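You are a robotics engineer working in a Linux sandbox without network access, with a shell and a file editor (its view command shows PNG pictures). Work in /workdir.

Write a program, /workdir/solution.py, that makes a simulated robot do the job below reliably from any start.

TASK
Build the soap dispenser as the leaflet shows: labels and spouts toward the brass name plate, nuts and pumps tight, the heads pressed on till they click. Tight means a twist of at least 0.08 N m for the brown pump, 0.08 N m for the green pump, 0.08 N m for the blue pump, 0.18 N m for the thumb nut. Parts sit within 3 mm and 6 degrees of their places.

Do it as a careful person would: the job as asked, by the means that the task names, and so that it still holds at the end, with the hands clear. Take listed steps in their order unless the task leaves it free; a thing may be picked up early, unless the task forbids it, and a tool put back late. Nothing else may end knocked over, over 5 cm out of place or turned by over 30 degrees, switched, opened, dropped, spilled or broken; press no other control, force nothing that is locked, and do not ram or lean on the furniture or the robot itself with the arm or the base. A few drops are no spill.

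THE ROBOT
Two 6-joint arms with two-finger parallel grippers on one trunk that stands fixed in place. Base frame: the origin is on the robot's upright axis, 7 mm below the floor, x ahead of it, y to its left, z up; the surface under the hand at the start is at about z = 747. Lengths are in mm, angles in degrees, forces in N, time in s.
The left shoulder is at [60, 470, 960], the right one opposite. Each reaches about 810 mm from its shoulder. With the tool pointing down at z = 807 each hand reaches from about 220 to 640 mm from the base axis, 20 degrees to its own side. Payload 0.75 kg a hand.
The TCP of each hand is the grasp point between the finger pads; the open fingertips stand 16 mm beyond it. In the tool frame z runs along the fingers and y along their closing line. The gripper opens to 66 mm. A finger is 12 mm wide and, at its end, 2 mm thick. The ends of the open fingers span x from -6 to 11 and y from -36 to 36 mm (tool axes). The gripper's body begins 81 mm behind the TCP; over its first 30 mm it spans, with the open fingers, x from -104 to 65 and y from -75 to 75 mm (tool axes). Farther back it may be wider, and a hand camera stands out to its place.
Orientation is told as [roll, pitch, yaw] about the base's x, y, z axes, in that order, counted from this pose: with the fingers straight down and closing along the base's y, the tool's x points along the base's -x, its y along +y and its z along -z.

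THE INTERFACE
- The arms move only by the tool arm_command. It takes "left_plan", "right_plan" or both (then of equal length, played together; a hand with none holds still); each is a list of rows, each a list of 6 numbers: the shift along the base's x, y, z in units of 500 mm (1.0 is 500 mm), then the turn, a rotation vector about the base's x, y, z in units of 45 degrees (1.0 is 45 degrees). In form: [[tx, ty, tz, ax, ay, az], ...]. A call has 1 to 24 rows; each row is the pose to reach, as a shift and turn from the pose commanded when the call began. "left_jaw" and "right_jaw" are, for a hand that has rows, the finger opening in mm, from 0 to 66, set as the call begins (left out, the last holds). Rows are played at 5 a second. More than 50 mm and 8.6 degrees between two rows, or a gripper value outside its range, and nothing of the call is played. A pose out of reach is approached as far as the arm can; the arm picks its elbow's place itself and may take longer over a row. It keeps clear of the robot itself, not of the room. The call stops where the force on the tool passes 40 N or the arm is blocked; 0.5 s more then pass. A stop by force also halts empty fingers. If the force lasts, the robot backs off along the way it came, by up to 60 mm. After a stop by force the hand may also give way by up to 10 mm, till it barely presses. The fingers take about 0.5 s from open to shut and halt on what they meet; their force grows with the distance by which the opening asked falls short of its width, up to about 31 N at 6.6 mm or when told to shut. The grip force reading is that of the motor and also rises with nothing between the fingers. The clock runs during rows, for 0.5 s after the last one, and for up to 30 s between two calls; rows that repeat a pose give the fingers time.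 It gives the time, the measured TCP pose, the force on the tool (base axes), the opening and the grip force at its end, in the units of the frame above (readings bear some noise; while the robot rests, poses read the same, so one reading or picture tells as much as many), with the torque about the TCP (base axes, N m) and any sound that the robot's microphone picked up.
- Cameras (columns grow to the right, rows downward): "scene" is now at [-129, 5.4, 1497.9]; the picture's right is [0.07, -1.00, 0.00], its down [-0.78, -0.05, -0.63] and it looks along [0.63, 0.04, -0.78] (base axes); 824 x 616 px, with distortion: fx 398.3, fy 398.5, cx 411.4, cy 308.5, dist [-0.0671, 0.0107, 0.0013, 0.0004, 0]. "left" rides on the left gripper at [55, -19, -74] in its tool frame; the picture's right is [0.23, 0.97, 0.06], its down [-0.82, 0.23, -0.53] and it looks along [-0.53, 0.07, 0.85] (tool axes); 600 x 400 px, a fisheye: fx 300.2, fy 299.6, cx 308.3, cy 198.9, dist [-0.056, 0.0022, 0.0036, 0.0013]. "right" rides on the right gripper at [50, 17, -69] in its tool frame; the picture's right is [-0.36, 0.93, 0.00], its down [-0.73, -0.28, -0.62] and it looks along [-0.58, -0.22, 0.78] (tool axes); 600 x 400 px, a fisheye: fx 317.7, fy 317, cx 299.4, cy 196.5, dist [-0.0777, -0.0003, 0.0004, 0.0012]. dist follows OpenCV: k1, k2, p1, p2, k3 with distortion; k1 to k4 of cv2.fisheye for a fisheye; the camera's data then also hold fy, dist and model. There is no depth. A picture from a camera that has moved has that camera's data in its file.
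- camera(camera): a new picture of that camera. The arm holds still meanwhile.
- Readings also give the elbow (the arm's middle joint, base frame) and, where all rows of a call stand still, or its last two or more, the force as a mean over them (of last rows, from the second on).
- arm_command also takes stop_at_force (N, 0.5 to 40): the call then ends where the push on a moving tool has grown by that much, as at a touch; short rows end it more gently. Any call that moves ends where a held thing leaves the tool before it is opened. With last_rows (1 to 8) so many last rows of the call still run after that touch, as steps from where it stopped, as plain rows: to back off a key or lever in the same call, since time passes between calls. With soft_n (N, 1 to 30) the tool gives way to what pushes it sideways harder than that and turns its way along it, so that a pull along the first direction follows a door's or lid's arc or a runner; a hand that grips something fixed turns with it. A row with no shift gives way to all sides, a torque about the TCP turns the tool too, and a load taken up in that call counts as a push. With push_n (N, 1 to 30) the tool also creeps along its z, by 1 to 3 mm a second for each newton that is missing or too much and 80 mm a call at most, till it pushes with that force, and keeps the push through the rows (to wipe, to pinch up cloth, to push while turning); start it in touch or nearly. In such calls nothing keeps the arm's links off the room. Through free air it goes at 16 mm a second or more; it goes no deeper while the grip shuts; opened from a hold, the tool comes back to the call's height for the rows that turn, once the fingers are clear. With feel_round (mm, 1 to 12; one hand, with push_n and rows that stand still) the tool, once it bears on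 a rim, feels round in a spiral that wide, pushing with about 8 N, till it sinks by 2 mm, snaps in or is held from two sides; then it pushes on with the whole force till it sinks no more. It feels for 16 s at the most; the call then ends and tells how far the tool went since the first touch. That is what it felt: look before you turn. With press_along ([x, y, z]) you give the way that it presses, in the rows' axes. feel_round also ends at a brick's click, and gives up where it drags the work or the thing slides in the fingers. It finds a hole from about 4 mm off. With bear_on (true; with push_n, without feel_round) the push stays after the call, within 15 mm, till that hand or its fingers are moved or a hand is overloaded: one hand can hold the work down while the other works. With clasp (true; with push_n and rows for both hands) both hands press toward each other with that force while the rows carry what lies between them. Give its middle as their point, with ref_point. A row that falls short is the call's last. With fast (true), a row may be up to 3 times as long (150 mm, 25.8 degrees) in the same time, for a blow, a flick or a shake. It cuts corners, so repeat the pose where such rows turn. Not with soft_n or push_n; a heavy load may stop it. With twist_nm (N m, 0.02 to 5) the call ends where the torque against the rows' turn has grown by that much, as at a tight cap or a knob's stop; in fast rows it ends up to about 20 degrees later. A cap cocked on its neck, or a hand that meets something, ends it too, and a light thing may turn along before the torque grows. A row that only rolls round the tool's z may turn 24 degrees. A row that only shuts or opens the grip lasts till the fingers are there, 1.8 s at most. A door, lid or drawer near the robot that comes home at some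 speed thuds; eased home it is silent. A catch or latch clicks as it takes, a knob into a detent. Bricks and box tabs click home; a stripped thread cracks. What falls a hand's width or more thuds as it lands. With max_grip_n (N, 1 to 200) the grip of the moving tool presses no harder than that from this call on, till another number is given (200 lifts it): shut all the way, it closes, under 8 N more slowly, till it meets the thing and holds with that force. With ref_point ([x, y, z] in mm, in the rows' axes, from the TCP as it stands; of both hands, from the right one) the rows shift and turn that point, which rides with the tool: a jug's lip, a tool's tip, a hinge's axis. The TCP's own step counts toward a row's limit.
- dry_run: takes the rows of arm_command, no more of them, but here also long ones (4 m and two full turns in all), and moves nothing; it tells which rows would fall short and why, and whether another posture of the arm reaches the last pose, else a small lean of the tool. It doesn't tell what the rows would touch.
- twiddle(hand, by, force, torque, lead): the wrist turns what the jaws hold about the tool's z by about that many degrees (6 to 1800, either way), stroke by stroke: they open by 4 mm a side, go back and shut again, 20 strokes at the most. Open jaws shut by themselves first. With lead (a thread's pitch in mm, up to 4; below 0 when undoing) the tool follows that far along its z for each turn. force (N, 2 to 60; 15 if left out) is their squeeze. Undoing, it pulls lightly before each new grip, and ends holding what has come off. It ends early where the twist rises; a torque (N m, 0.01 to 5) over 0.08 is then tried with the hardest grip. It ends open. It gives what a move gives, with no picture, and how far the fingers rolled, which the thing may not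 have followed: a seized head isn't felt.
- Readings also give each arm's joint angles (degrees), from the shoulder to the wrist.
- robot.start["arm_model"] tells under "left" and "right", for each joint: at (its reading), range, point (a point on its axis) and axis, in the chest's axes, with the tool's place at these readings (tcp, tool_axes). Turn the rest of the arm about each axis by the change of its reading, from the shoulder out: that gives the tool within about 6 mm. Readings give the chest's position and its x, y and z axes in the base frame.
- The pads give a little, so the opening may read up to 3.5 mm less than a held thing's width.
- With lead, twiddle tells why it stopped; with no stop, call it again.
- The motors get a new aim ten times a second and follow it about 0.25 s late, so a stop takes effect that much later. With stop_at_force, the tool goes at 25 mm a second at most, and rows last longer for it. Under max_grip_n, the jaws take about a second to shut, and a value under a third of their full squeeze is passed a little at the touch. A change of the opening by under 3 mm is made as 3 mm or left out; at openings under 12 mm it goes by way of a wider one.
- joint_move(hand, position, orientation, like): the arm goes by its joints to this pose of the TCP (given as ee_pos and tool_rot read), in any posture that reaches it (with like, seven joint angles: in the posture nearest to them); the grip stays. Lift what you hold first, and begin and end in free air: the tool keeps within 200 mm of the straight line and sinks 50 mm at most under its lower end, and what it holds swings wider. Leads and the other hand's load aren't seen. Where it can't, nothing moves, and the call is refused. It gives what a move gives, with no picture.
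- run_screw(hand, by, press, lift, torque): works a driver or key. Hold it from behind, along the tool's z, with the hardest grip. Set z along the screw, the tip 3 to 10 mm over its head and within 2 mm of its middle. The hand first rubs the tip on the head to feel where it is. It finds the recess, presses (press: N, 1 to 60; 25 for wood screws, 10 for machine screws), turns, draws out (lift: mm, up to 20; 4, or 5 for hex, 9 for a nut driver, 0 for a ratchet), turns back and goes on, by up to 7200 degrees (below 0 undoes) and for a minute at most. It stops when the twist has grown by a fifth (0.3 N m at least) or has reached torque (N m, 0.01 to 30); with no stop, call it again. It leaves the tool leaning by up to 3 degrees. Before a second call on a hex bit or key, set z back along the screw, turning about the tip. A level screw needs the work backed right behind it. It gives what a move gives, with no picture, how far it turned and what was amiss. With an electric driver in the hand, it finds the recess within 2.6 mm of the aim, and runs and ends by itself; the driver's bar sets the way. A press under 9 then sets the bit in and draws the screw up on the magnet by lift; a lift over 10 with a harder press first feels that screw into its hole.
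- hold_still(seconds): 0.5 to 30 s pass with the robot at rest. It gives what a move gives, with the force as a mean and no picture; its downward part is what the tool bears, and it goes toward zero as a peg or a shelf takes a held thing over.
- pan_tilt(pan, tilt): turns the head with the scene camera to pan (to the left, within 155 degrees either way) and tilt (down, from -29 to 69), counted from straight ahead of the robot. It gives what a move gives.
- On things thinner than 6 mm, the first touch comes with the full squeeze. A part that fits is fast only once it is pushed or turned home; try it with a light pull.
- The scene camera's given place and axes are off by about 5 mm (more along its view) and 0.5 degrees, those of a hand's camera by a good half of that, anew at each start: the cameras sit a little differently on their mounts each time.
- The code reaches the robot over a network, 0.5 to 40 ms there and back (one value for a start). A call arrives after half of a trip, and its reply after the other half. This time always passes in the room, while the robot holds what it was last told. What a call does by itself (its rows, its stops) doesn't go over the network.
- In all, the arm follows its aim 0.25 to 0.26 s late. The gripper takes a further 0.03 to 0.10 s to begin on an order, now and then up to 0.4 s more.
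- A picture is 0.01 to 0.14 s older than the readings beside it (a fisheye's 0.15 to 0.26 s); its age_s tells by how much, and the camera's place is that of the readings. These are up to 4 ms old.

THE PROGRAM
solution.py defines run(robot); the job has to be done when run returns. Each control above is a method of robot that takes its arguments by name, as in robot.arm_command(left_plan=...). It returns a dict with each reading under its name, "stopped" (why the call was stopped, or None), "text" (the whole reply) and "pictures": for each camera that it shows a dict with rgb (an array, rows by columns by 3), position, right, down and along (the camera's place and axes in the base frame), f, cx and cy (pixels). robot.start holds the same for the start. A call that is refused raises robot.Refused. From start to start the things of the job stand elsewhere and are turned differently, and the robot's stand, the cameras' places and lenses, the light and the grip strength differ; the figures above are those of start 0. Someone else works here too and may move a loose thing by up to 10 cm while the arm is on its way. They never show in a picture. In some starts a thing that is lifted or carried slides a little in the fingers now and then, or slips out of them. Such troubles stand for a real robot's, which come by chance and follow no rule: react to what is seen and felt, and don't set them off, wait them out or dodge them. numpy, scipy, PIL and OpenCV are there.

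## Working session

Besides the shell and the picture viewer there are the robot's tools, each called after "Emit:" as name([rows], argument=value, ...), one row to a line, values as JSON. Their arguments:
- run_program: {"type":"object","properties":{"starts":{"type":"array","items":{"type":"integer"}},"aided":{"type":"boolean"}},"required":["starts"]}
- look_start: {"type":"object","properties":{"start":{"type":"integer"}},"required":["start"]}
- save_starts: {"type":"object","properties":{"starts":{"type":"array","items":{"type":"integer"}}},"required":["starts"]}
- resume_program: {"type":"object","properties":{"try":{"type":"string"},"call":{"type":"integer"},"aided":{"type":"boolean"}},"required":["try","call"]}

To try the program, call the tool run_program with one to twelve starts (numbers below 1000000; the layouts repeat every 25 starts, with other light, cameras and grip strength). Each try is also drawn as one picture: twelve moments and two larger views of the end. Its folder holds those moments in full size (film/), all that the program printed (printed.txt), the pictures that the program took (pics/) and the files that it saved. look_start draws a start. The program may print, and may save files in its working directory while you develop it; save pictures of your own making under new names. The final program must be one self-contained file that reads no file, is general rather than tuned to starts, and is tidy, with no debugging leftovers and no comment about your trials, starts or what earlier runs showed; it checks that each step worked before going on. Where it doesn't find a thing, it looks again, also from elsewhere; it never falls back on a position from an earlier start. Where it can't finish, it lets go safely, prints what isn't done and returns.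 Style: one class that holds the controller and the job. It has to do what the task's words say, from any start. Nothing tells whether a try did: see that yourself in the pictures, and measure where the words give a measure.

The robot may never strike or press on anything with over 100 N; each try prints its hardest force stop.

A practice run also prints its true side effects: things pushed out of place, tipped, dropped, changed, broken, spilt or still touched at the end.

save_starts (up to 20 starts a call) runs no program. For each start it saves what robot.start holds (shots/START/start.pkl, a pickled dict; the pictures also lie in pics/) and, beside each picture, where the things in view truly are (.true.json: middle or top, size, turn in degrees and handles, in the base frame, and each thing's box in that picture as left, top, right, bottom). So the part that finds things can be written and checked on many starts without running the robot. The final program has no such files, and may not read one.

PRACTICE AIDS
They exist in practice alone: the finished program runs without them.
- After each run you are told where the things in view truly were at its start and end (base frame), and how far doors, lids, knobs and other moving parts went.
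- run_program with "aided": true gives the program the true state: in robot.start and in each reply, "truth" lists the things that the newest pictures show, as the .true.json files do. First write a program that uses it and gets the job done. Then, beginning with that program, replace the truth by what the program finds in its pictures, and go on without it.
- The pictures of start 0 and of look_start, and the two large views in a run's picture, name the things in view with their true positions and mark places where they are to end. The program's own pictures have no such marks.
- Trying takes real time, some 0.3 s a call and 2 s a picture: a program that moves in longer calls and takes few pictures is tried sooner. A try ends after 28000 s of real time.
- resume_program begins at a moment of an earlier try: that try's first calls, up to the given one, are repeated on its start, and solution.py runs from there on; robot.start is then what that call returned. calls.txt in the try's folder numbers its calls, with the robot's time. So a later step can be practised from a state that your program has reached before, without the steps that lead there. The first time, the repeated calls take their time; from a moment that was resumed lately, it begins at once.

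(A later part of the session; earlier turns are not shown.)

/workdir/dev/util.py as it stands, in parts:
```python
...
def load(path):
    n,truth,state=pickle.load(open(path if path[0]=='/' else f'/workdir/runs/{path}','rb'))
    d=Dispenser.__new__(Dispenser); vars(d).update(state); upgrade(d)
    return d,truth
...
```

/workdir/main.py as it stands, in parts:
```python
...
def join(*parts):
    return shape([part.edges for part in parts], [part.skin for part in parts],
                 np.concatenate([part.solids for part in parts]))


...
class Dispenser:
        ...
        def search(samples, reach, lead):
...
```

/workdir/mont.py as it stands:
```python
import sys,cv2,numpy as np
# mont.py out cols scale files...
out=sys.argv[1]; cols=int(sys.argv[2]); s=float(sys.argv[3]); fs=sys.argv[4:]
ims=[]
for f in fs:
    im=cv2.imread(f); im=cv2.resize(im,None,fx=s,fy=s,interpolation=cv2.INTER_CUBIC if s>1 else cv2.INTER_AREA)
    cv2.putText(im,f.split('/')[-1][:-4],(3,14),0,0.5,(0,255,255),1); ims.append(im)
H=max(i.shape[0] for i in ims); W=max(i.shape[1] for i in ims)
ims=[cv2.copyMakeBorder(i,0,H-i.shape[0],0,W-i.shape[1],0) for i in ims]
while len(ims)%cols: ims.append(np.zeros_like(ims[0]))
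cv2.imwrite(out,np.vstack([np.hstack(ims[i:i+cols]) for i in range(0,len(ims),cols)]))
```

```bash
cd /workdir; ./sm 060; grep -h "FAR\|LAID" runs/060_*/dev.txt | cut -c1-150
```

```text
== 060_start214 [1093] VERDICT 12 done worst [1.36 2.62]  0
 1 [90] the brown pump isn't where it was | confirm<grasp<pick<relay<set_aside<clear_way<place_base
 1 [142] the green pump isn't where it was | confirm<grasp<pick<relay<set_aside<clear_way<place_base
== 060_start215  2
 1 [55] the right arm was stopped: stopped in row 5 (right hand): the force on the tool passed its limit at 40 N (the readings are from after the stop) | swing<glide<sett
 12 [58] matmul: Input operand 0 does not have enough dimensions (has 0, gufunc core with signature (n?,k),(k,m?)->(n?,m?) requires 1) | onward<plan_relay<put_down<recove
 1 Trouble: matmul: Input operand 0 does not have enough dimensions (has 0, gufunc core with signature (n?,k),(k,m?)->(n?,m?) requires 1)	Traceback (most recent call last
== 060_start216  2
 1 [46] the grip missed the blue pump | shut<grasp<pick<relay<lay_far
 1 [58] the grip missed the brown pump | shut<grasp<pick<relay<lay_far
 7 [69] the grip missed the blue pump | shut<grasp<pick<relay<lay_far
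 1 [165] the green pump isn't where it was | confirm<grasp<pick<relay<set_aside<clear_way<place_base
 1 [170] the brown pump isn't where it was | confirm<grasp<pick<relay<set_aside<clear_way<place_base
 2 [180] the grip missed the brown pump | shut<grasp<pick<relay<set_aside<clear_way<place_base
 1 Trouble: the grip missed the brown pump	Traceback (most recent call last):
== 060_start218 [1166] VERDICT 12 done worst [1.45 2.44]  0
 1 [421] the lock bar won't go in | mount<install
 2 [446] the lock bar hangs on a post | draw_back<pick<fetch<mount<install
 1 [591] the right arm was stopped: stopped in row 2 (right hand): the force on the tool passed its limit at 40 N (the readings are from after the stop) | swing<trim<line
== 060_start219  2
 1 [60] the right hand can't reach its goal | line<glide<settle<relay<lay_far
 12 [62] matmul: Input operand 0 does not have enough dimensions (has 0, gufunc core with signature (n?,k),(k,m?)->(n?,m?) requires 1) | onward<plan_relay<put_down<recove
 1 Trouble: matmul: Input operand 0 does not have enough dimensions (has 0, gufunc core with signature (n?,k),(k,m?)->(n?,m?) requires 1)	Traceback (most recent call last
== 060_start220 [1004] VERDICT 12 done worst [2.12 1.81]  0
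== 060_start221  2
 1 [140] the brown bottle doesn't sit in its place | install
 1 [452] the grip missed the second nut | shut<tighten<install
 9 [541] the second nut is nowhere to be seen | find<read_mark<fetch<mount<install
 1 Trouble: the second nut is nowhere to be seen	Traceback (most recent call last):
== 060_start222 [1151] VERDICT 12 done worst [2.02 2.05]  0
 1 [936] the grip missed the brown head | shut<grasp<pick<fetch<mount<install
== 060_start223 [1125] VERDICT 12 done worst [2.1 1.8]  0
 1 [232] the left arm was stopped: stopped in row 5 (left hand): the held thing left the tool | swing<glide<pick<fetch<mount<install
== 060_start234  2
 1 [57] the right hand can't reach its goal | line<glide<settle<relay<lay_far
 12 [59] matmul: Input operand 0 does not have enough dimensions (has 0, gufunc core with signature (n?,k),(k,m?)->(n?,m?) requires 1) | onward<plan_relay<put_down<recove
 1 Trouble: matmul: Input operand 0 does not have enough dimensions (has 0, gufunc core with signature (n?,k),(k,m?)->(n?,m?) requires 1)	Traceback (most recent call last
[39] FAR blue pump 55 True
[62] LAID blue pump [ 697.35 -158.69  751.72] [([702.0, -193.0, 755.0], -166.0, 90)]
[37] FAR green pump 20 True
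[38] FAR blue pump 17 True
[50] FAR blue pump 23 False
[50] FAR brown pump 40 True
[62] FAR blue pump 18 True
[73] FAR blue pump 11 True
[84] FAR blue pump 22 True
[95] FAR blue pump 23 True
[105] FAR blue pump 20 True
[115] FAR blue pump 22 True
[129] FAR blue pump 17 True
[39] FAR green pump 16 False
[39] FAR brown pump 24 False
[39] FAR blue pump 19 False
[41] FAR blue pump 11 True
[45] FAR brown pump 23 True
[71] LAID brown pump [ 741.5  -278.87  754.37] [([764.0, -295.0, 753.0], -137.0, 90)]
[33] FAR green pump 9 True
[58] LAID green pump [600.08  -7.46 761.56] [([620.0, 38.0, 762.0], 35.0, 90)]
[40] FAR blue pump 8 False
[40] FAR brown pump 8 False
[40] FAR green pump 15 False
[38] FAR blue pump 28 False
[38] FAR brown pump 27 False
[38] FAR green pump 60 False
[39] FAR brown pump 36 True
```

```bash
cd /workdir && ./lg 060_start221 405 480 | cut -c1-220
```

```text
[406] right base:68 st:75 bar:72 bB:52 rP:47 bP:67 gH:70 1N:71
[406] seated first nut [ 0.67 -0.66 0.48 -0.17 0.09 4.03] 70 71
[406] truly [-0.55 -2.22 0.44 0. -0. ]
[406] BEGIN second nut t 738.4
[406] checkpoint 2N
[406] move second nut right 1.8 [329.27 92.1 859.97] 26 17.9 [ 0. 0. 70.]
[408] right st:52 bP:82 gH:68 2N:68
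[412] right st:63 gH:74 2N:53
[416] gripped second nut 24.5 [ 0.03 -0.07 -1. -0.03 0.05 0.04]
[420] right st:47 bP:85 gH:68 2N:79
[425] jump base [45.73 3.2 -0.2 1.05 -0.42 -2.06 -0.39]
[425] odd base 45
[425] right base:61 bar:81 2N:80
[427] right base:71 bar:80 2N:78
[427] line [ 2.11 22.39] [ 0.94 1.89 30.89 0.56 0.5 -0.03]
[427] truly [-2.63 0.94 31.55 3. -0. ]
[429] right base:79 bar:81 2N:80
[429] line [0.53 9.8 ] [-0.26 -0.46 18.3 0.09 0.35 0.49]
[429] truly [-0.84 -0.78 19.55 3. 0. ]
[431] right base:80 bar:89 2N:77
[431] line [ 2.17 -0.78] [-0.83 -2. 7.72 -0.48 0.15 -0.1 ]
[431] truly [ 1.13 -1.54 8.55 3. -0. ]
[433] right base:76 bar:89 2N:75
[433] line [ 0.19 -0.73] [-0.19 -0.03 7.77 0.08 -0.07 0.09]
[433] truly [-0.84 -1.35 8.55 4. 0. ]
[435] right base:79 bar:90 2N:78
[435] sunk [ 0.17 -1.1 ] [-0.16 0.03 7.4 0.28 -0.18 0.26] [-3.6, -9.0, 8.1]
[435] truly [-0.84 -1.47 8.55 4. 0. ]
[436] heard: thud
[437] heard: thud
[438] right base:68 bar:87 rB:49 2N:13
[444] jump base [37.24 3. -0.76 0.01 0.06 -1.1 -0.21]
[444] odd base 35
[444] left lf:89 base:66 st:55 bar:84 bB:77 bP:23 rH:71 bH:58 1N:79 2N:5
[450] jump base [21.8 1.3 -0.09 1.72 -0.69 -0.99 0.12]
[450] odd base 21
[450] left base:79 bar:84 2N:13
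Trouble: the grip missed the second nut
[452] TROUBLE shut < tighten < install
[452] checkpoint trouble452
[456] left base:75 bar:72 2N:?14
[458] left lf:77 base:63 st:59 bar:73 rB:72 gB:61 bB:61 rH:73 1N:75 2N:?8
[460] left lf:82 base:61 st:60 bar:75 rB:73 gB:79 rP:43 2N:?1
[462] left lf:81 base:66 bar:72 rB:73 gB:75 bB:70 gP:64 1N:68 2N:?1
[464] left lf:74 base:70 st:56 bar:74 rB:70 gB:80 rP:51 gP:65 bP:66 2N:?1
[467] left lf:85 base:68 st:45 bar:72 rB:82 gB:79 bB:68 bP:69 rH:69 gH:70 bH:47 1N:81 2N:?8
[469] left base:70 st:61 bar:77 rB:72 gB:72 bB:73 bP:62 rH:72 1N:74 2N:?15
[471] left lf:84 base:65 bar:72 rB:75 gB:61 bB:59 bP:58 gH:57 2N:?0
[473] left base:57 st:69 2N:?0
[476] seek second nut [406. 221. 756.] [43 99 27 0 90 0]
[476] scene lf:86 base:71 st:61 bar:72 rB:74 gB:76 bB:76 rP:62 gP:61 bP:73 rH:75 gH:71 bH:72 1N:82 2N:?0
[479] right lf:88 base:72 bar:87 bB:73 gP:61 gH:42 1N:84 2N:?0
```

```bash
cd /workdir && ls runs/060_start221/o | awk -F. '$1>425 && $1<500' | tr '\n' ' '; cat lg; cat src/65_finding.py
```

```text
0427.jpg 0429.jpg 0431.jpg 0433.jpg 0435.jpg 0438.jpg 0444.jpg 0450.jpg 0456.jpg 0458.jpg 0460.jpg 0462.jpg 0464.jpg 0467.jpg 0469.jpg 0471.jpg 0473.jpg 0476.jpg 0479.jpg 0484.jpg 0486.jpg 0489.jpg 0494.jpg 0497.jpg #!/bin/bash
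# lg run_start [from] [to] : log without routine lines
awk -v a=${2:-0} -v b=${3:-99999} '{ if (match($0,/^\[[0-9]+\]/)) n=substr($0,2,RLENGTH-2)+0; if (n>=a && n<=b) print }' /workdir/runs/$1/dev.txt | tr -s ' ' | sed 's/; the commanded pose is now the measured one//' | cut -c1-${W:-170}

    # Finding things

    def inspect(self, points, normals, weights, arm=None, distance=(200, 340), choices=40):
        """Looks from where a hand's camera best sees these points of a surface."""
        count, solids, options = 600, self.obstacles(), []
        astray = any(not thing.trust for thing in (self.base, self.stand, *self.bottles))
        lowest = self.table.pose[2, 3] + max(self.ceiling, 150 * astray)
        for arm in [arm] if arm else self.arms:
            targets = self.random.choice(points, count, p=weights / weights.sum())
            lean, tilt, spin = self.random.uniform((-35, -15, -150), (35, 70, 150), (count, 3)).T
            poses = (turn(Z, heading(targets - arm.shoulder[:3, 3])) @ turn(X, lean)
                     @ turn(Y, -tilt) @ DOWN @ turn(Z, spin))
            eyes = poses @ arm.camera.pose @ shift(Z * self.random.uniform(*distance, (count, 1)))
            poses = shift(targets - eyes[:, :3, 3]) @ poses
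            path, balls = self.solve(arm, poses), self.balls(arm)
            fine = (headroom(path) > 8) & (poses[:, 2, 3] > lowest)
            path, poses = path[fine][:choices], poses[fine][:choices]
            if not len(path):
                continue
            for joints, pose, room in zip(path, poses, self.room(arm, path, balls, solids)):
                arm.view.pose = pose @ arm.camera.pose
                screens = np.r_[solids, placed(arm.fingers.shape.solids, pose)]
                gain = weights @ sight(arm.view, screens, points, normals) * (room > 30)
                effort = 1 + length(joints - arm.joints) / 600 + 0.3 * arm.parked
                options.append(Record(arm=arm, joints=joints, worth=gain / effort))
        best = max(options, key=lambda option: option.worth, default=None)
        if best and best.worth > 0:
            self.travel(best.arm, best.joints)
            self.look(best.arm)

    def overview(self):
        for arm in self.arms:
            if not arm.parked:
                self.park(arm)
        self.look()

    def scan(self, weights, arm=None, choices=40):
        """Looks at the table where it hasn't been seen well."""
        weights = weights * (self.unseen + 1e-3) * (self.bare > -0.3) + 1e-9
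        chosen = self.random.choice(len(weights), 500, p=weights / weights.sum())
        points = carry(self.table.pose, self.cells[chosen] + 10 * Z)
        self.inspect(points, Z, np.ones(len(points)), arm, choices=choices)

    def survey(self):
        """Finds everything, and teaches the filter each arm's errors from a few postures."""
        self.call("pan_tilt", pan=0, tilt=52)
        self.overview()
        for arm in self.arms:
            for _ in range(6):
                points = np.array([thing.pose[:3, 3] + 40 * Z for thing in self.known()
                                   if thing.trust] + [(400, 0, 800)])
                self.inspect(points, Z, np.exp(-length(points - arm.shoulder[:3, 3]) / 300), arm,
                             (240, 380), choices=4)
                self.ceiling -= 8
        for thing in self.things[1:]:
            self.find(thing)
        self.ceiling, self.home = 70, self.stand.pose
        self.bar_rest = [placed(BAR_REST, self.bar.pose)]

    def examine(self, thing, paints=range(BLUE + 1)):
        """Takes a close look at a thing, or at its faces with these paints."""
        skin = moved(thing.shape, self.pose(thing)).skin
        skin = thinned(shape(skin=[skin[np.isin(skin[:, 7], paints)]]), 150).skin
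        size = length(np.ptp(skin[:, :3], axis=0))
        self.inspect(skin[:, :3] + 2 * skin[:, 3:6], skin[:, 3:6], skin[:, 6],
                     distance=(130 + size / 2, 280 + size / 2))

    def find(self, thing):
        """Looks for a thing till it is beyond doubt: where it was, then ever farther off and
        in ever stranger stances."""
        if thing.found and not thing.trust:
            self.unseen[:] = 1
        for attempt in range(24):
            thing.range = RANGE + 40 * attempt
            if thing.trust > SURE - attempt / 200:
                break
            if thing.mounted and attempt > 3:
                self.lose(thing)
            thing.upset = max(thing.upset, min(attempt // (2 if thing.found else 8), 2))
            if thing.trust and attempt % 3 < 2:
                self.examine(thing)
            elif attempt % 6 == 2:
                self.overview()
            else:
                centre = thing.pose[:2, 3] if thing.found else (420, 0)
                radius = 100 + 40 * attempt if thing.found else 600
                self.scan(np.exp(-(length(self.cells[:, :2] - centre) / radius) ** 2))
        else:
            raise LookupError(f"the {thing.name} is nowhere to be seen")
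        if thing.round and abs(thing.pose[2, 2]) < 0.9:
            thing.pose = thing.pose @ turn(Z, heading(-thing.pose[2]))

    def read_mark(self, thing):
        """Finds a thing and its mark, and tells whether it is sure which way round it is."""
        for attempt in range(7):
            self.find(thing)
            lead = thing.votes[0] - thing.votes[1:].max(initial=0 if attempt < 3 else -np.inf)
            matters = thing.upset if thing.round else slant(thing.pose[:3, 2]) < 30
            if not (thing.mark and matters) or lead > (20 if thing.round else 300):
                return True
            self.examine(thing, [thing.mark] + [thing.paint] * thing.round)
        return False
```

```bash
cd /workdir && O=runs/060_start221/o; python mont.py v/a.png 2 0.9 $O/0429.jpg $O/0431.jpg $O/0435.jpg $O/0438.jpg $O/0444.jpg $O/0476.jpg; python - <<'E'
import pickle
L=pickle.load(open('/workdir/runs/060_start221/log.pkl','rb'))
for n,nm,k,o in L:
    if 428<=n<=445: print(n,nm,o['right_ee_pos'],o['right_force'],o['right_opening'],[(t['centre'],t['tilt']) for t in o.get('truth',[]) if 'nut' in t['name']])
E
```

```text
428 arm_command [329.7, 84.3, 894.0] [7.1, 18.0, -1.6] 24.5 [([332.0, 91.0, 886.0], 3), ([371.0, -138.0, 867.0], 0)]Traceback (most recent call last):
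  File "<stdin>", line 4, in <module>
KeyError: 'right_ee_pos'
```

View /workdir/v/a.png

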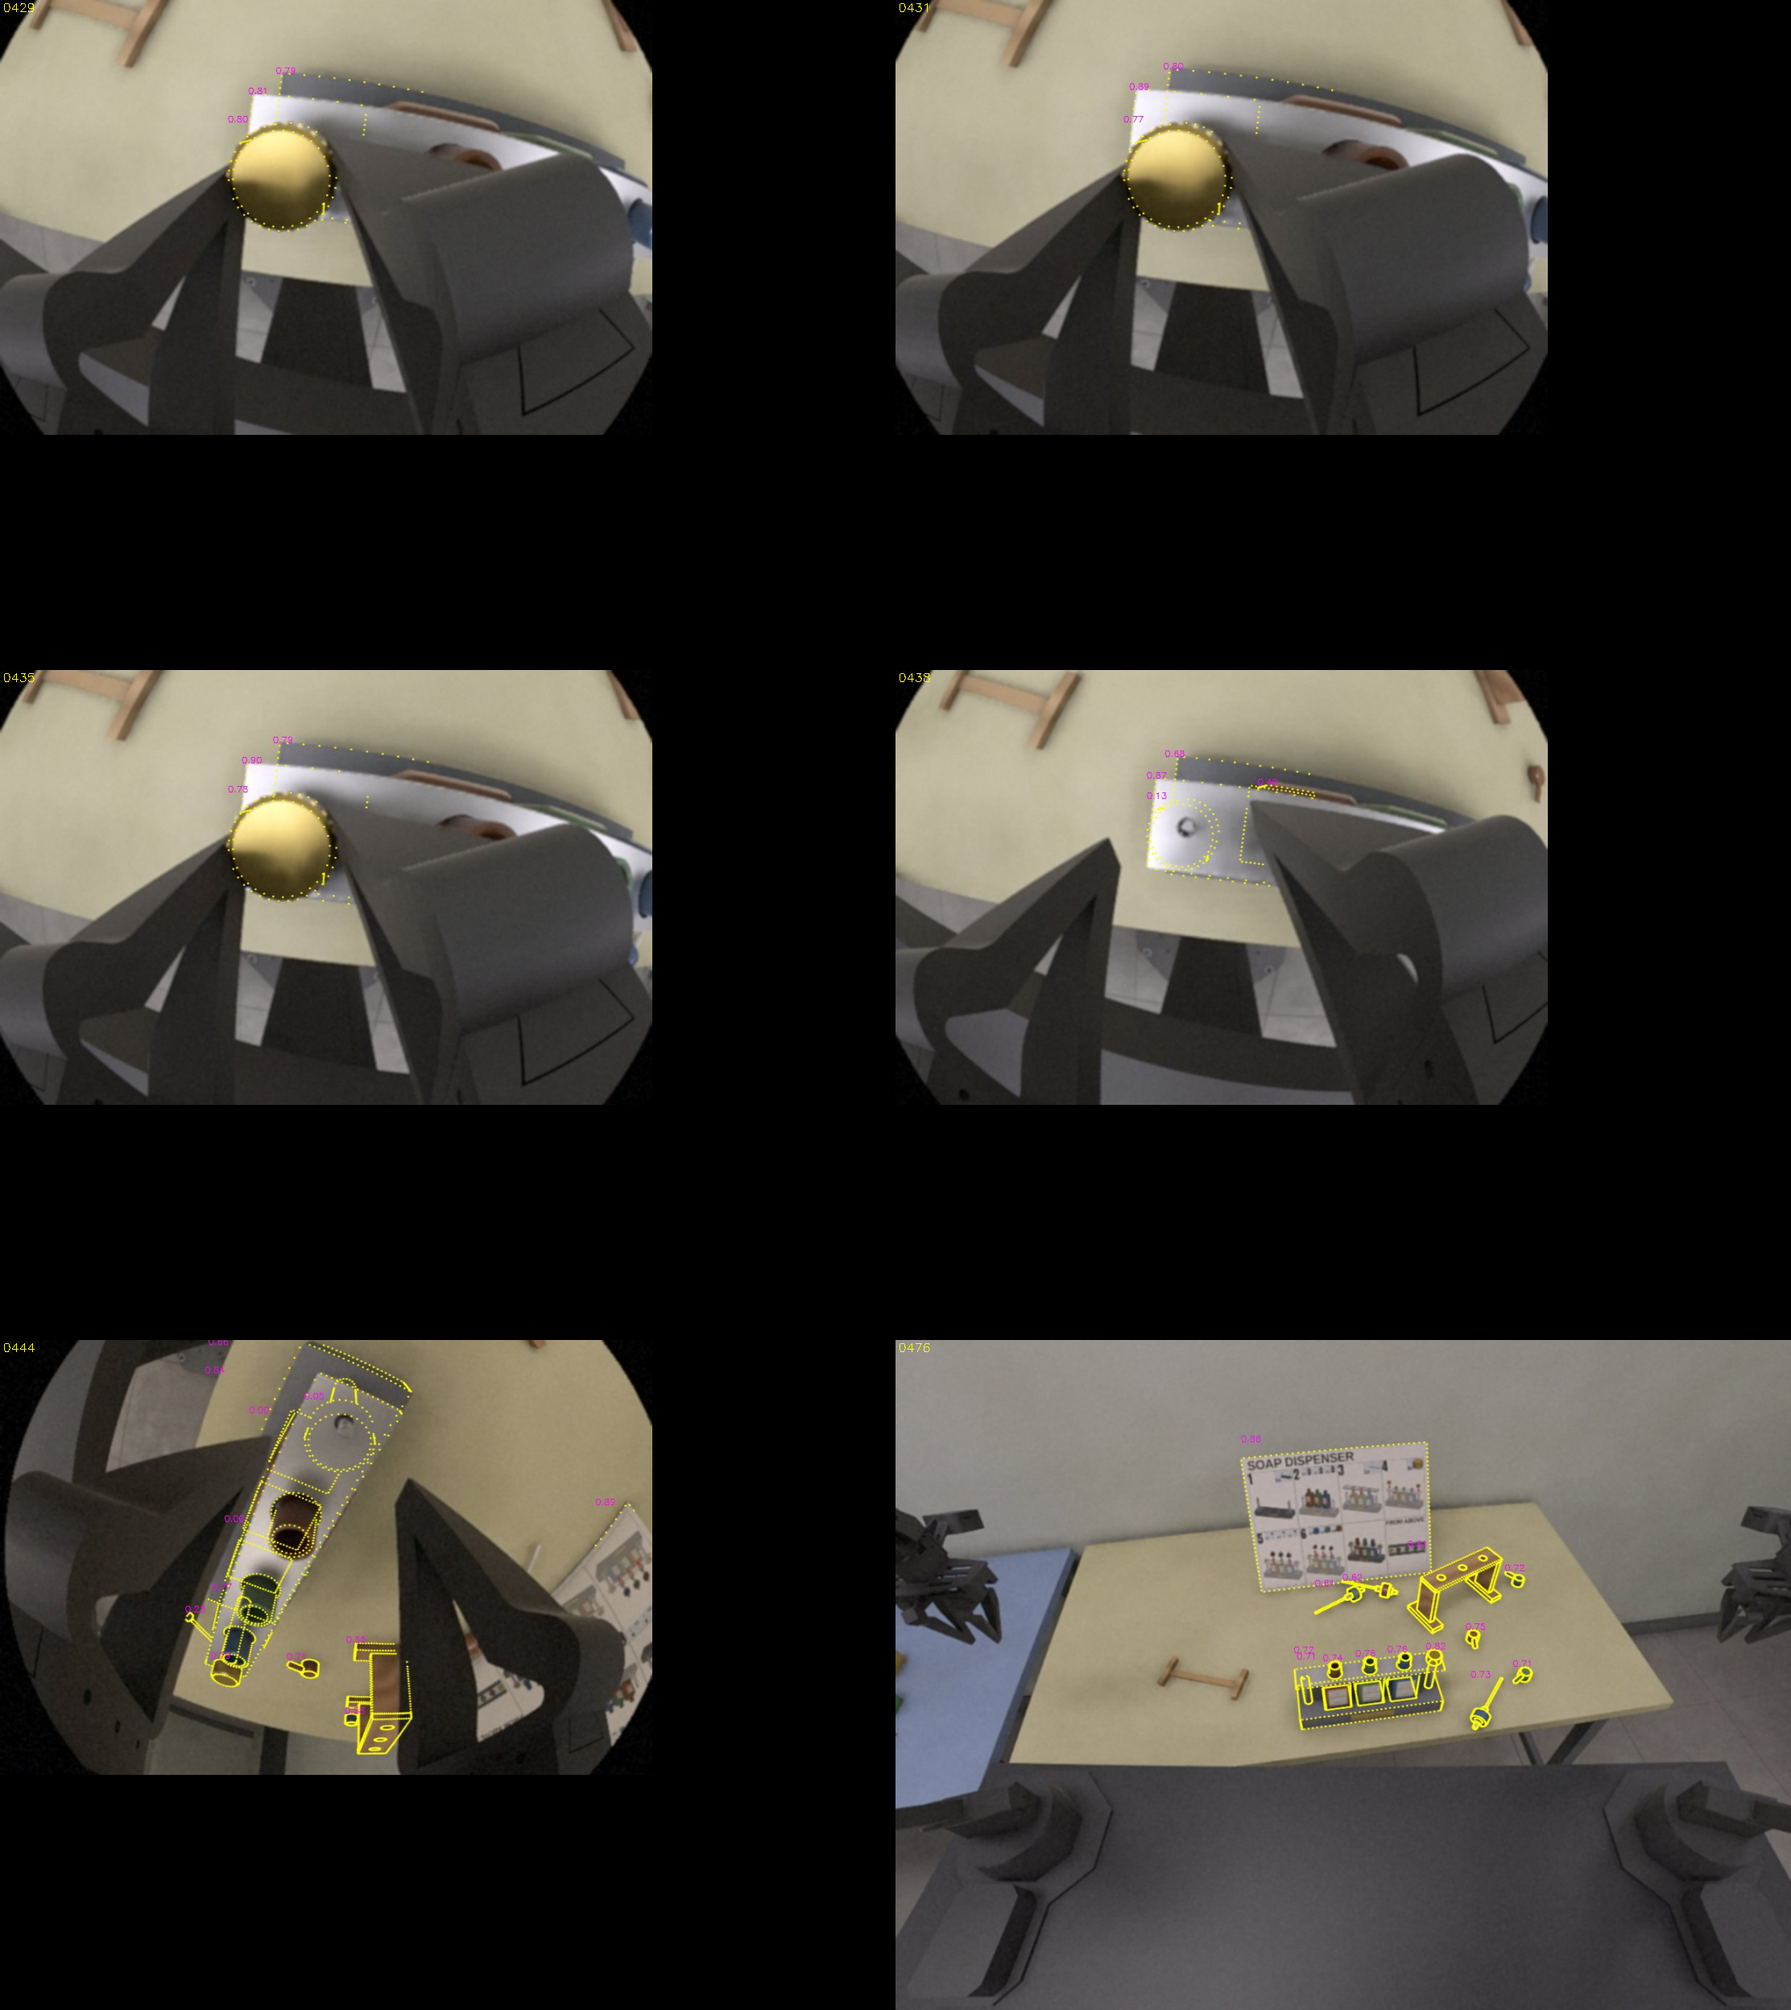

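```bash
cd /workdir; ls ex; cat > dev/t89.py <<'E'
import re,glob,pickle,numpy as np
for f in sorted(glob.glob('/workdir/runs/0[3-6]*/dev.txt')):
    L=open(f).read().split('\n'); cur=''
    for i,l in enumerate(L):
        if 'BEGIN' in l: cur=l
        if 'nut' in cur and re.search(r'\] sunk',l):
            nxt=[x for x in L[i+2:i+14]]
            ev=' '.join(re.sub(r'\s+',' ',x.split('] ',1)[1])[:60] for x in nxt if re.search('pulled|thud',x) and '] ' in x)
            print(f.split('/')[-2],re.sub(r'\s+',' ',l)[:100],'|',re.sub(r'\s+',' ',L[i+1])[6:],'|',ev)
E
python dev/t89.py > /tmp/n.txt; wc -l /tmp/n.txt; grep -c pulled /tmp/n.txt; grep "thud\|pulled" /tmp/n.txt | cut -c1-220
```

```text
bar.py
cock.py
common.py
drops.py
e1.py
e10.py
e11.py
e12.py
e13.py
e2.py
e3.py
e4.py
e5.py
e6.py
e7.py
e8.py
e9.py
far.py
job.py
one.py
roll.py
survey.py
turn.py
213 /tmp/n.txt
22
035_start10 [393] sunk [ 2.47 0. 5.93 0.35 3.67 -0.01] [-0.9, 0.7, 5.7] | truly [-0.42 0.99 6.38 5. 0. ] | pulled [-1.04 1.43 5.46 0.11 0.08 0.27] [3.1, -3.4, -4.7]
035_start3 [223] sunk [ 0.39 -0.44 5.51 0.12 -0.27 -0.27] [8.8, -8.2, 3.9] | truly [-0.09 -1.32 6.69 0. 0. ] | heard: thud
035_start8 [491] sunk [ 2.69 -1.63 5.01 -0.19 -0.37 0.06] [4.2, -2.9, 7.4] | truly [-0.23 -0.71 6.73 0. -0. ] | pulled [-0.43 0.21 6.42 -0.09 -0.07 -0.01] [-0.4, 0.6, -5.2]
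035_start8 [500] sunk [ 2.85 -2.08 4.58 -0.22 -0.2 0.38] [4.5, -1.2, 3.1] | truly [-0.23 -0.82 6.73 0. -0. ] | pulled [ 1.52 -0.52 7.52 -0.16 -0.14 -0.02] [0.6, -0.9, -5.4
036_start13 [481] sunk [ 1.32 -0.95 5.89 -0.29 -0.53 0.27] [2.7, -3.1, 2.8] | truly [-0.25 1.36 6.94 0. 0. ] | pulled [-1.16 1.77 -0.33 0.6 0.68 0.06] [3.8, -3.0, -11.7]
036_start22 [427] sunk [-2.55 -3.81 8.63 -7.52 2.41 0.57] [-0.2, -2.9, 8.6] | truly [1.73 4.66 7.23 0. 0. ] | pulled [0.88 1.18 5.22 0.4 0.02 0.03] [0.7, -4.4, -5.9]
036_start23 [367] sunk [ 2.19 -1.12 6.04 -1.9 -2.74 0.22] [15.0, -1.9, -0.1] | truly [ 0.5 2.21 6.5 0. -0. ] | pulled [ 0.82 2.02 8.52 0.07 -0.24 0.08] [2.6, -0.2, -6.2]
039_start33 [385] sunk [ 0.19 1.97 5.76 5.4 -1.95 -0.19] [2.4, -3.4, 8.4] | truly [-0.45 -0.29 7.61 5. 0. ] | pulled [-0.52 0.14 6.57 0.25 0.06 0.12] [1.2, -0.9, -5.4]
043_start50 [301] sunk [ 0.23 1.79 5.76 0.69 -0.01 -0.11] [1.7, 5.2, 8.8] | truly [-2.12 4.27 7.15 3. 0. ] | heard: thud
043_start68 [506] sunk [ 1.16 1.41 9.77 0.44 -0.2 -0.06] [-5.7, -8.7, 5.6] | truly [-2.23 1.66 8.28 2. 0. ] | pulled [ 1.75 1.1 12.69 0.09 -0.27 -0.04] [3.2, 5.8, -4.1]
043_start68 [528] sunk [ 1.41 0.91 7.62 0.27 -0.27 0.28] [6.8, 8.4, 2.5] | truly [-0.2 2.38 6.29 0. -0. ] | pulled [-2.82 -0.31 1.26 -0.25 0.79 0.19] [-0.4, -3.6, -13.9
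044_start85 [403] sunk [ 3.05 -1.45 6.73 1.29 -1.06 -0.74] [3.4, 7.3, 8.5] | truly [-0.12 2.54 5.71 0. 0. ] | pulled [-0.97 -1.1 2.31 -0.42 0.68 0.05] [5.8, 10.7, -9.6]
044_start92 [433] sunk [ 2.01 0.53 6.39 2.67 -2.12 -0.27] [-1.0, -3.1, 4.5] | truly [ 0.41 0.32 6.65 0. -0. ] | pulled [ 0.31 0.51 12.69 0.39 -0.13 -0.25] [2.1, 4.7, -5.5]
045_start113 [497] sunk [ 3.07 -1.35] [ 0.48 3.03 7.15 0.73 -0.34 0.05] [0.8, 1.4, 10.6] | truly [ 3.29 2.89 8.08 2. -0. ] | pulled [ 0.14 0.8 7.8 0.25 -0.08 -0.06] [1.3, 1.7, -5.6]
045_start115 [434] sunk [ 1.6 -1.78] [ 1.57 0.31 6.72 -0.38 0.37 0.41] [0.9, -4.2, 15.8] | truly [-0.32 0.69 5.39 0. 0. ] | pulled [-0.22 -0.09 5.69 0.2 0.05 0.22] [0.4, -1.4, -7.1]
045_start120 [461] sunk [ 1.85 -1.4 ] [-1.15 1.44 7.1 -0.34 0.16 0.8 ] [8.1, 18.3, -1.8] | truly [-0.53 -0.72 6.55 0. 0. ] | pulled [-2.78 -3.18 3.25 -0.17 1.25 -0.93] [0.3, 2.8, -6.5]
047_start137 [433] sunk [ 1.94 -1.95] [-0.43 1.89 6.55 0.65 -0.02 0.11] [-4.4, -6.7, -0.3] | truly [-1.89 -3.33 9.21 1. 0. ] | pulled [ 0.11 0.33 13.69 0.45 -0.33 -0.07] [-0.9, -1.3, -4.8
053_start152 [754] sunk [ 1.64 -1.63] [-0.67 1.5 6.87 0.19 -0.26 2.03] [-0.4, 4.4, 13.0] | truly [ 0.31 -1.17 5.36 0. -0. ] | pulled [ 1.51 0.76 12.79 0.41 -0.15 -0.18] [2.2, 10.9, -2.7]
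053_start152 [760] sunk [ 1.69 -1.41] [-1.05 1.32 7.09 -0.11 -0.06 -0.4 ] [0.2, 4.3, 12.7] | truly [ 0.06 -2.79 5.36 0. 0. ] | pulled [ 1.17 -2.28 9.64 -0.33 0.07 -0.49] [-0.4, 1.1, -6.1]
053_start152 [781] sunk [2.96 0.38] [ 1.71 -2.42 8.88 -0.01 -0.18 -0.37] [-2.3, -6.4, 7.7] | truly [-1.85 2.26 7.35 1. -0. ] | pulled [-0.1 -2.53 11.76 -0.31 0.08 -0.4 ] [0.9, 2.0, -5.4]
053_start152 [801] sunk [ 3.21 -0.18] [ 2.39 2.14 8.32 0.43 -0.09 -0.31] [5.0, 15.2, -0.8] | truly [-4.02 -1.72 7.34 1. -0. ] | pulled [-0.27 -1.05 9.18 -0.1 0.04 -0.16] [-0.2, 2.0, -4.2]
053_start156 [448] sunk [ 2.1 -0.85] [ 1.3 1.64 7.65 0.78 -0.35 0. ] [2.6, 5.5, 4.5] | truly [-1.62 0.43 8.02 1. 0. ] | pulled [ 1.02 -2.35 0.29 -0.18 0.32 -0.4 ] [1.8, 2.8, 0.4]
053_start157 [878] sunk [4.08 0.75] [-0.85 3.99 9.25 0.63 -0.1 0.05] [-5.1, -2.6, 10.7] | truly [ 2.92 -1.27 8.62 2. 0. ] | pulled [ 1.29 0.12 6.23 -0.05 0.07 -0.2 ] [0.5, -0.1, -6.3]
055_start182 [345] sunk [ 2.01 -1.28] [ 1.44 1.4 7.22 -0.81 0.7 0.11] [-0.9, -1.3, 10.2] | truly [ 0.43 -0.76 6.25 0. -0. ] | pulled [-1.89 -0.93 7.45 -0.4 0.29 0.04] [0.3, 0.8, -5.3]
060_start221 [435] sunk [ 0.17 -1.1 ] [-0.16 0.03 7.4 0.28 -0.18 0.26] [-3.6, -9.0, 8.1] | truly [-0.84 -1.47 8.55 4. 0. ] | heard: thud heard: thud
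```

```bash
cd /workdir && python - <<'E'
import re,numpy as np
R=[]
for l in open('/tmp/n.txt'):
    if 'pulled' in l or int(l[:3])<45: continue
    m=re.search(r'truly \[(.*?)\]',l)
    if not m: continue
    t=[float(x) for x in m.group(1).split()]; e=[[float(x) for x in g.replace(',',' ').split()] for g in re.findall(r'\[([^\]]*)\]',l.split('sunk')[1].split('|')[0])]
    R.append((t,e,l))
z=np.array([r[0][2] for r in R]); print(len(z),np.histogram(z,np.arange(4,10.5,.5)))
for t,e,l in R:
    if t[2]>7.7 or t[3]>=3: print(l.strip()[:200])
E
grep -n "def jolt" -A14 src/*.py | cut -d- -f3-; grep -n "def make_base" -A14 src/20_shapes.py; grep -ln "feel_round" ex/*.py keep/*.py runs/0[01]*/solution.py 2>/dev/null | head
```

```text
98 (array([ 0,  2, 11, 12, 38, 30,  2,  1,  1,  1,  0,  0]), array([ 4. ,  4.5,  5. ,  5.5,  6. ,  6.5,  7. ,  7.5,  8. ,  8.5,  9. ,
        9.5, 10. ]))
047_start133 [308] sunk [ 0.36 -0.81] [0.11 0.35 7.69 0.08 0.06 0.2 ] [6.3, 11.2, 0.4] | truly [-0.19 0.03 8.29 0. 0. ] |
047_start137 [625] sunk [ 1.34 -0.84] [-0.03 -1.34 7.66 3.89 3.76 -0.04] [-0.4, -0.6, 8.6] | truly [1.25 1.2 7.83 6. 0. ] |
049_start147 [592] sunk [ 0.7 -2.39] [-0.62 0.33 6.11 0.12 0.38 -0.16] [4.3, 11.8, 0.7] | truly [ 0.56 -0.29 7.46 5. -0. ] |
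049_start151 [498] sunk [0.82 0.09] [ 0.72 0.39 8.59 -3.41 -0.63 0.04] [-1.3, 1.5, 8.3] | truly [-0.58 0.88 6.39 5. 0. ] |
055_start182 [351] sunk [ 1.17 -1.14] [ 0.23 1.15 7.36 -3.95 3.63 1.33] [6.7, 9.9, -1.2] | truly [ 0.45 0.02 6.24 5. -0. ] |
060_start221 [435] sunk [ 0.17 -1.1 ] [-0.16 0.03 7.4 0.28 -0.18 0.26] [-3.6, -9.0, 8.1] | truly [-0.84 -1.47 8.55 4. 0. ] | heard: thud heard: thud
src/50_state.py:144:    def jolt(self, size):
        """Allows for the base and its parts having shifted under the hand."""
        self.loosen(self.base, (size, size, 0, 0, 0, size / 2))
        for part in self.riders(self.base):
            self.loosen(part, self.freedom(part) * (0.5, 0.5, 0, 0, 0, 0.3))

    def assume(self, thing, pose, sigma, hand=None, under=None):
        """Starts the estimate of a thing afresh: in a hand, on the table or on the base."""
        thing.pose, thing.hand, thing.found, thing.mounted = pose, hand, True, under is self.base
        link = np.eye(len(self.covariance))
        link[thing.slot] = 0
        if under is self.table:
            link[np.ix_(thing.slot, under.slot)] = leverage(ROOM, under.pose, pose[:3, 3])
        self.covariance = link @ self.covariance @ link.T
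        self.loosen(thing, sigma)
170:def make_base():
171-    body = block((-135, -39, 0), (135, 39, 35.5), SLATE)
172-    walls = [((-135, -39, 0), (135, 39, 12))]
173-    walls += [((-135, y, 0), (135, y + 14, 35.5)) for y in (-39, 25)]
174-    walls += [((x, -39, 0), (x + size, 39, 35.5))
175-              for x, size in ((-135, 48), (-37, 12), (25, 12), (87, 48))]
176-    body.solids = join(*[block(*wall, SLATE) for wall in walls]).solids
177-    parts = [repaint(body, (-40, -40, 9), (40, -38, 26), BRASS)]
178-    for x in POCKETS:
179-        repaint(body, (x - 25, -25, 35), (x + 25, 25, 36), BLACK)
180-        for across, along in ((X, Y), (-X, Y), (Y, X), (-Y, X)):
181-            middle = X * x + Z * 35.5 + across * 25
182-            parts.append(edge(middle - along * 25, middle + along * 25, Z, -across, kind=OPENING))
183-    for x in POSTS:
184-        parts += [rod(x, 35.5, 107.5, 6.9, PALE), bare(rod(x, 107.5, 122, 3, PALE))]
ex/e2.py
runs/014_start0/solution.py
```

```bash
cd /workdir && sed -n 60,175p src/50_state.py; sed -n 1,83p src/55_seeing.py
```

```text
                     grip=None, haven=None, view=view, stiction=np.ones(6), bias=np.zeros(6),
                     slot=self.add_slot((1, 0.7, 0.8, 2.5, 2.5, 2.5)),
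                     root=self.add_frame(shoulder, (5, 5, 2.5, 0.3, 0.3, 0)),
                     slack=self.add_frame(ROOM, SLACK),
                     camera=self.add_frame(mount, (2.5, 2.5, 3, 0.35, 0.35, 0.35), tint=None))
        arm.joints = inverse(invert(shoulder) @ self.read_tool(name))
        arm.fingers = self.add_frame(ROOM, np.zeros(6), name=name, kind="fingers", paint=BLACK,
                                     hand=arm, mounted=False, done=False)
        return arm

    def add_thing(self, name, body, paint, places=()):
        kind = name.split()[-1]
        twins = TWINS.get(kind, ROOM[None])
        self.things.append(self.add_frame(
            ROOM, np.zeros(6), name=name, kind=kind, shape=body, paint=paint, places=places,
            rests=grounded(body, RESTS.get(kind, ROOM[None])), twins=twins,
            votes=np.zeros(len(twins)), mark=MARKS.get(kind), round=kind in ("nut", "pump"),
            grips=GRIPS.get(kind), fitting=FITTINGS.get(kind), support=None, seat=shift(-100 * Z),
            found=False, upset=0, hand=None, mounted=False, fast=False, done=False, fit=0, trust=0,
            views=[], range=RANGE))
        return self.things[-1]

    def read_tool(self, name):
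        pose = shift(self.reading[f"{name}_ee_pos"])
        angles = self.reading[f"{name}_tool_rot"]
        pose[:3, :3] = Rotation.from_euler("xyz", angles, degrees=True).as_matrix()
        return pose @ DOWN

    def opening(self, arm):
        return self.reading[f"{arm.name}_opening"]

    def empty(self, arm):
        return self.opening(arm) < 4.5

    def bearing(self, arm):
        return self.reading[f"{arm.name}_force"][2]

    def tool(self, arm):
        """Where the tool truly is."""
        return arm.root.pose @ forward(arm.joints + arm.bias)[2] @ arm.slack.pose

    def parent(self, thing):
        """The frame that holds a thing's pose: a tool, the base or the room."""
        return self.tool(thing.hand) if thing.hand else self.base.pose if thing.mounted else ROOM

    def pose(self, thing):
        return self.parent(thing) @ thing.pose

    def solids(self, thing, grow=0.0):
        return placed(thing.shape.solids, self.pose(thing), grow)

    def swaying(self):
        """The bottles while the held bar touches their necks, for they lean along with it."""
        return self.bottles if self.bar.hand and length(self.miss(self.bar)[:3]) < 27 else []

    def riders(self, thing):
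        """The parts that are done and make one body with a thing."""
        done = [part for part in self.parts if part.done]
        return without(done, self.swaying()) if thing is self.base else []

    def whole(self, thing):
        return join(thing.shape, *[moved(part.shape, part.pose) for part in self.riders(thing)])

    def known(self):
        return [thing for thing in self.things if thing.found]

    def loosen(self, frame, sigma):
        """Adds doubt about a frame: along each of its axes, or along each of some steps."""
        steps = sigma if np.ndim(sigma) == 2 else np.diag(sigma)
        self.covariance[np.ix_(frame.slot, frame.slot)] += steps.T @ steps

    def freedom(self, thing, reach=1):
        """The steps that a thing may well have made unseen, within what holds it."""
        if thing.hand:
            swing = leverage(ROOM, shift(11 * Z), thing.pose[:3, 3])[:, 4] * 6 * reach
            spin = np.r_[0, 0, 0, thing.pose[:3, 2]] * 10 * (thing.kind == "head")
            return np.r_[4 * np.eye(6)[[0, 2]], [swing, spin]] * (thing.kind != "fingers")
        if thing.mounted:
            spin = 8 if thing.kind == "head" else 0 if thing.round else 2
            cocked = 1.5 * (thing is self.bar and not thing.done)
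            return np.diag([0.5, 0.5, 1 + 2 * cocked, cocked, cocked, spin])
        tipped = 3 * bool(thing.upset)
        return np.diag([2.5 * reach, 2.5 * reach, tipped, tipped, tipped, 3 * np.sqrt(reach)])

    def jolt(self, size):
        """Allows for the base and its parts having shifted under the hand."""
        self.loosen(self.base, (size, size, 0, 0, 0, size / 2))
        for part in self.riders(self.base):
            self.loosen(part, self.freedom(part) * (0.5, 0.5, 0, 0, 0, 0.3))

    def assume(self, thing, pose, sigma, hand=None, under=None):
        """Starts the estimate of a thing afresh: in a hand, on the table or on the base."""
        thing.pose, thing.hand, thing.found, thing.mounted = pose, hand, True, under is self.base
        link = np.eye(len(self.covariance))
        link[thing.slot] = 0
        if under is self.table:
            link[np.ix_(thing.slot, under.slot)] = leverage(ROOM, under.pose, pose[:3, 3])
        self.covariance = link @ self.covariance @ link.T
        self.loosen(thing, sigma)

    def correct(self, step):
        for frame in self.frames:
            frame.pose = nudge(frame.pose, step[frame.slot])
        for arm in self.arms:
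            arm.bias = arm.bias + step[arm.slot]

    def call(self, control, **arguments):
        """Runs a control and listens. An arm's small unmodelled errors change as it travels."""
        self.reading = getattr(self.robot, control)(**arguments)
        if any(word in str(self.reading.get("heard")) for word in ("snap", "click")):
            for head in self.heads:
                head.fast |= head is self.current
        for arm in self.arms:
            joints = inverse(invert(arm.shoulder) @ self.read_tool(arm.name))
            kept = np.exp(-length(joints - arm.joints) / 60 - 0.03)
            arm.joints, slot = joints, arm.slack.slot
    # Seeing

    def snap(self, arm):
        """A new picture from an arm's camera, or from the scene camera if there is no arm."""
        name = arm.name if arm else "scene"
        view = make_view(self.robot.camera(camera=name)["pictures"][name])
        view.arm, view.given = arm, view.pose
        self.aim(view)
        self.screen(view)
        camera = arm.camera if arm else self.scene
        spots = grid(range(230, 720, 14), range(-520, 520, 14), [self.table.pose[2, 3]])
        spots = spots[inside(view, project(view, spots))]
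        spots = spots[~hidden(self.screens(view), view.pose[:3, 3], spots)]
        if len(spots) > 40 or camera.tint is None:
            tint = tints(sample(view.image, project(view, spots)))
            camera.tint = np.median(tint[tint[:, 2] >= np.percentile(tint[:, 2], 40)], 0)
        if not arm:
            spots = grid(range(-50, 150, 14), range(-250, 250, 14), [self.deck_top])
            tint = tints(sample(view.image, project(view, spots)))
            self.deck_contrast = np.median(tint, 0) - camera.tint
        appraise(view, camera.tint, self.deck_contrast)
        return view

    def aim(self, view):
        arm = view.arm
        view.pose = self.tool(arm) @ arm.camera.pose if arm else view.given @ self.scene.pose

    def screen(self, view):
        for arm in self.arms:
            arm.fingers.shape = join(*[moved(body, shift(Y * side * self.opening(arm) / 2))
                                       for side, body in FINGERS.items()])
        view.solids = {thing.name: self.solids(thing, 0.7)
                       for thing in self.known() + [arm.fingers for arm in self.arms]}
        view.solids["deck"] = self.deck

    def screens(self, view, thing=None):
        own = [part.name for part in [thing, *self.riders(thing)] if part]
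        return np.concatenate([solids for name, solids in view.solids.items() if name not in own])

    def sensitivity(self, view, thing):
        """The step of a thing against the camera, for each error in the estimate."""
        matrix, arm, pivot = np.zeros((6, len(self.covariance))), view.arm, self.pose(thing)[:3, 3]
        matrix[:, thing.slot] = leverage(self.parent(thing), thing.pose, pivot)
        if thing.mounted:
            matrix[:, self.base.slot] = leverage(ROOM, self.base.pose, pivot)
        if not arm:
            matrix[:, self.scene.slot] = -leverage(view.given, self.scene.pose, pivot)
            return matrix
        tool = self.tool(arm)
        matrix[:, arm.camera.slot] = -leverage(tool, arm.camera.pose, pivot)
        if not thing.hand:
            joints = arm.joints + arm.bias
            lever = leverage(arm.root.pose, forward(joints)[2], pivot)
            matrix[:, arm.slot] = -lever @ jacobian(joints)
            matrix[:, arm.root.slot] = -leverage(ROOM, arm.root.pose, pivot)
            matrix[:, arm.slack.slot] = -leverage(tool, arm.slack.pose, pivot)
        return matrix

    def look(self, arm=None):
        """Takes a picture, follows the known things in it and seeks those that are missing."""
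        view = self.snap(arm)
        if arm and not arm.load and self.opening(arm) > 15:
            self.follow(view, arm.fingers)
        sizes = {}
        for thing in self.known():
            thing.fit = 0
            if thing.hand in (None, arm) and without([thing], self.swaying()):
                part = visible(view, thing.shape, self.pose(thing), self.screens(view, thing))
                sizes[thing.name] = extent(view, part, self.pose(thing))
        for thing in sorted(self.known(), key=lambda thing: -sizes.get(thing.name, 0)):
            if sizes.get(thing.name, 0) > 8:
                self.judge(view, thing, self.follow(view, thing))
        for thing in self.things:
            if doubtful := self.doubtful(thing):
                self.seek(view, thing)
            thing.views = thing.views[:5] if thing.upset and doubtful else []
        cells = carry(self.table.pose, self.cells)
        quality = sight(view, self.screens(view), cells, Z)
        self.unseen *= 1 - 0.9 * quality
        self.bare += quality * sample(view.paints[TABLE], project(view, cells))
        self.note("look", view)
        return view
```

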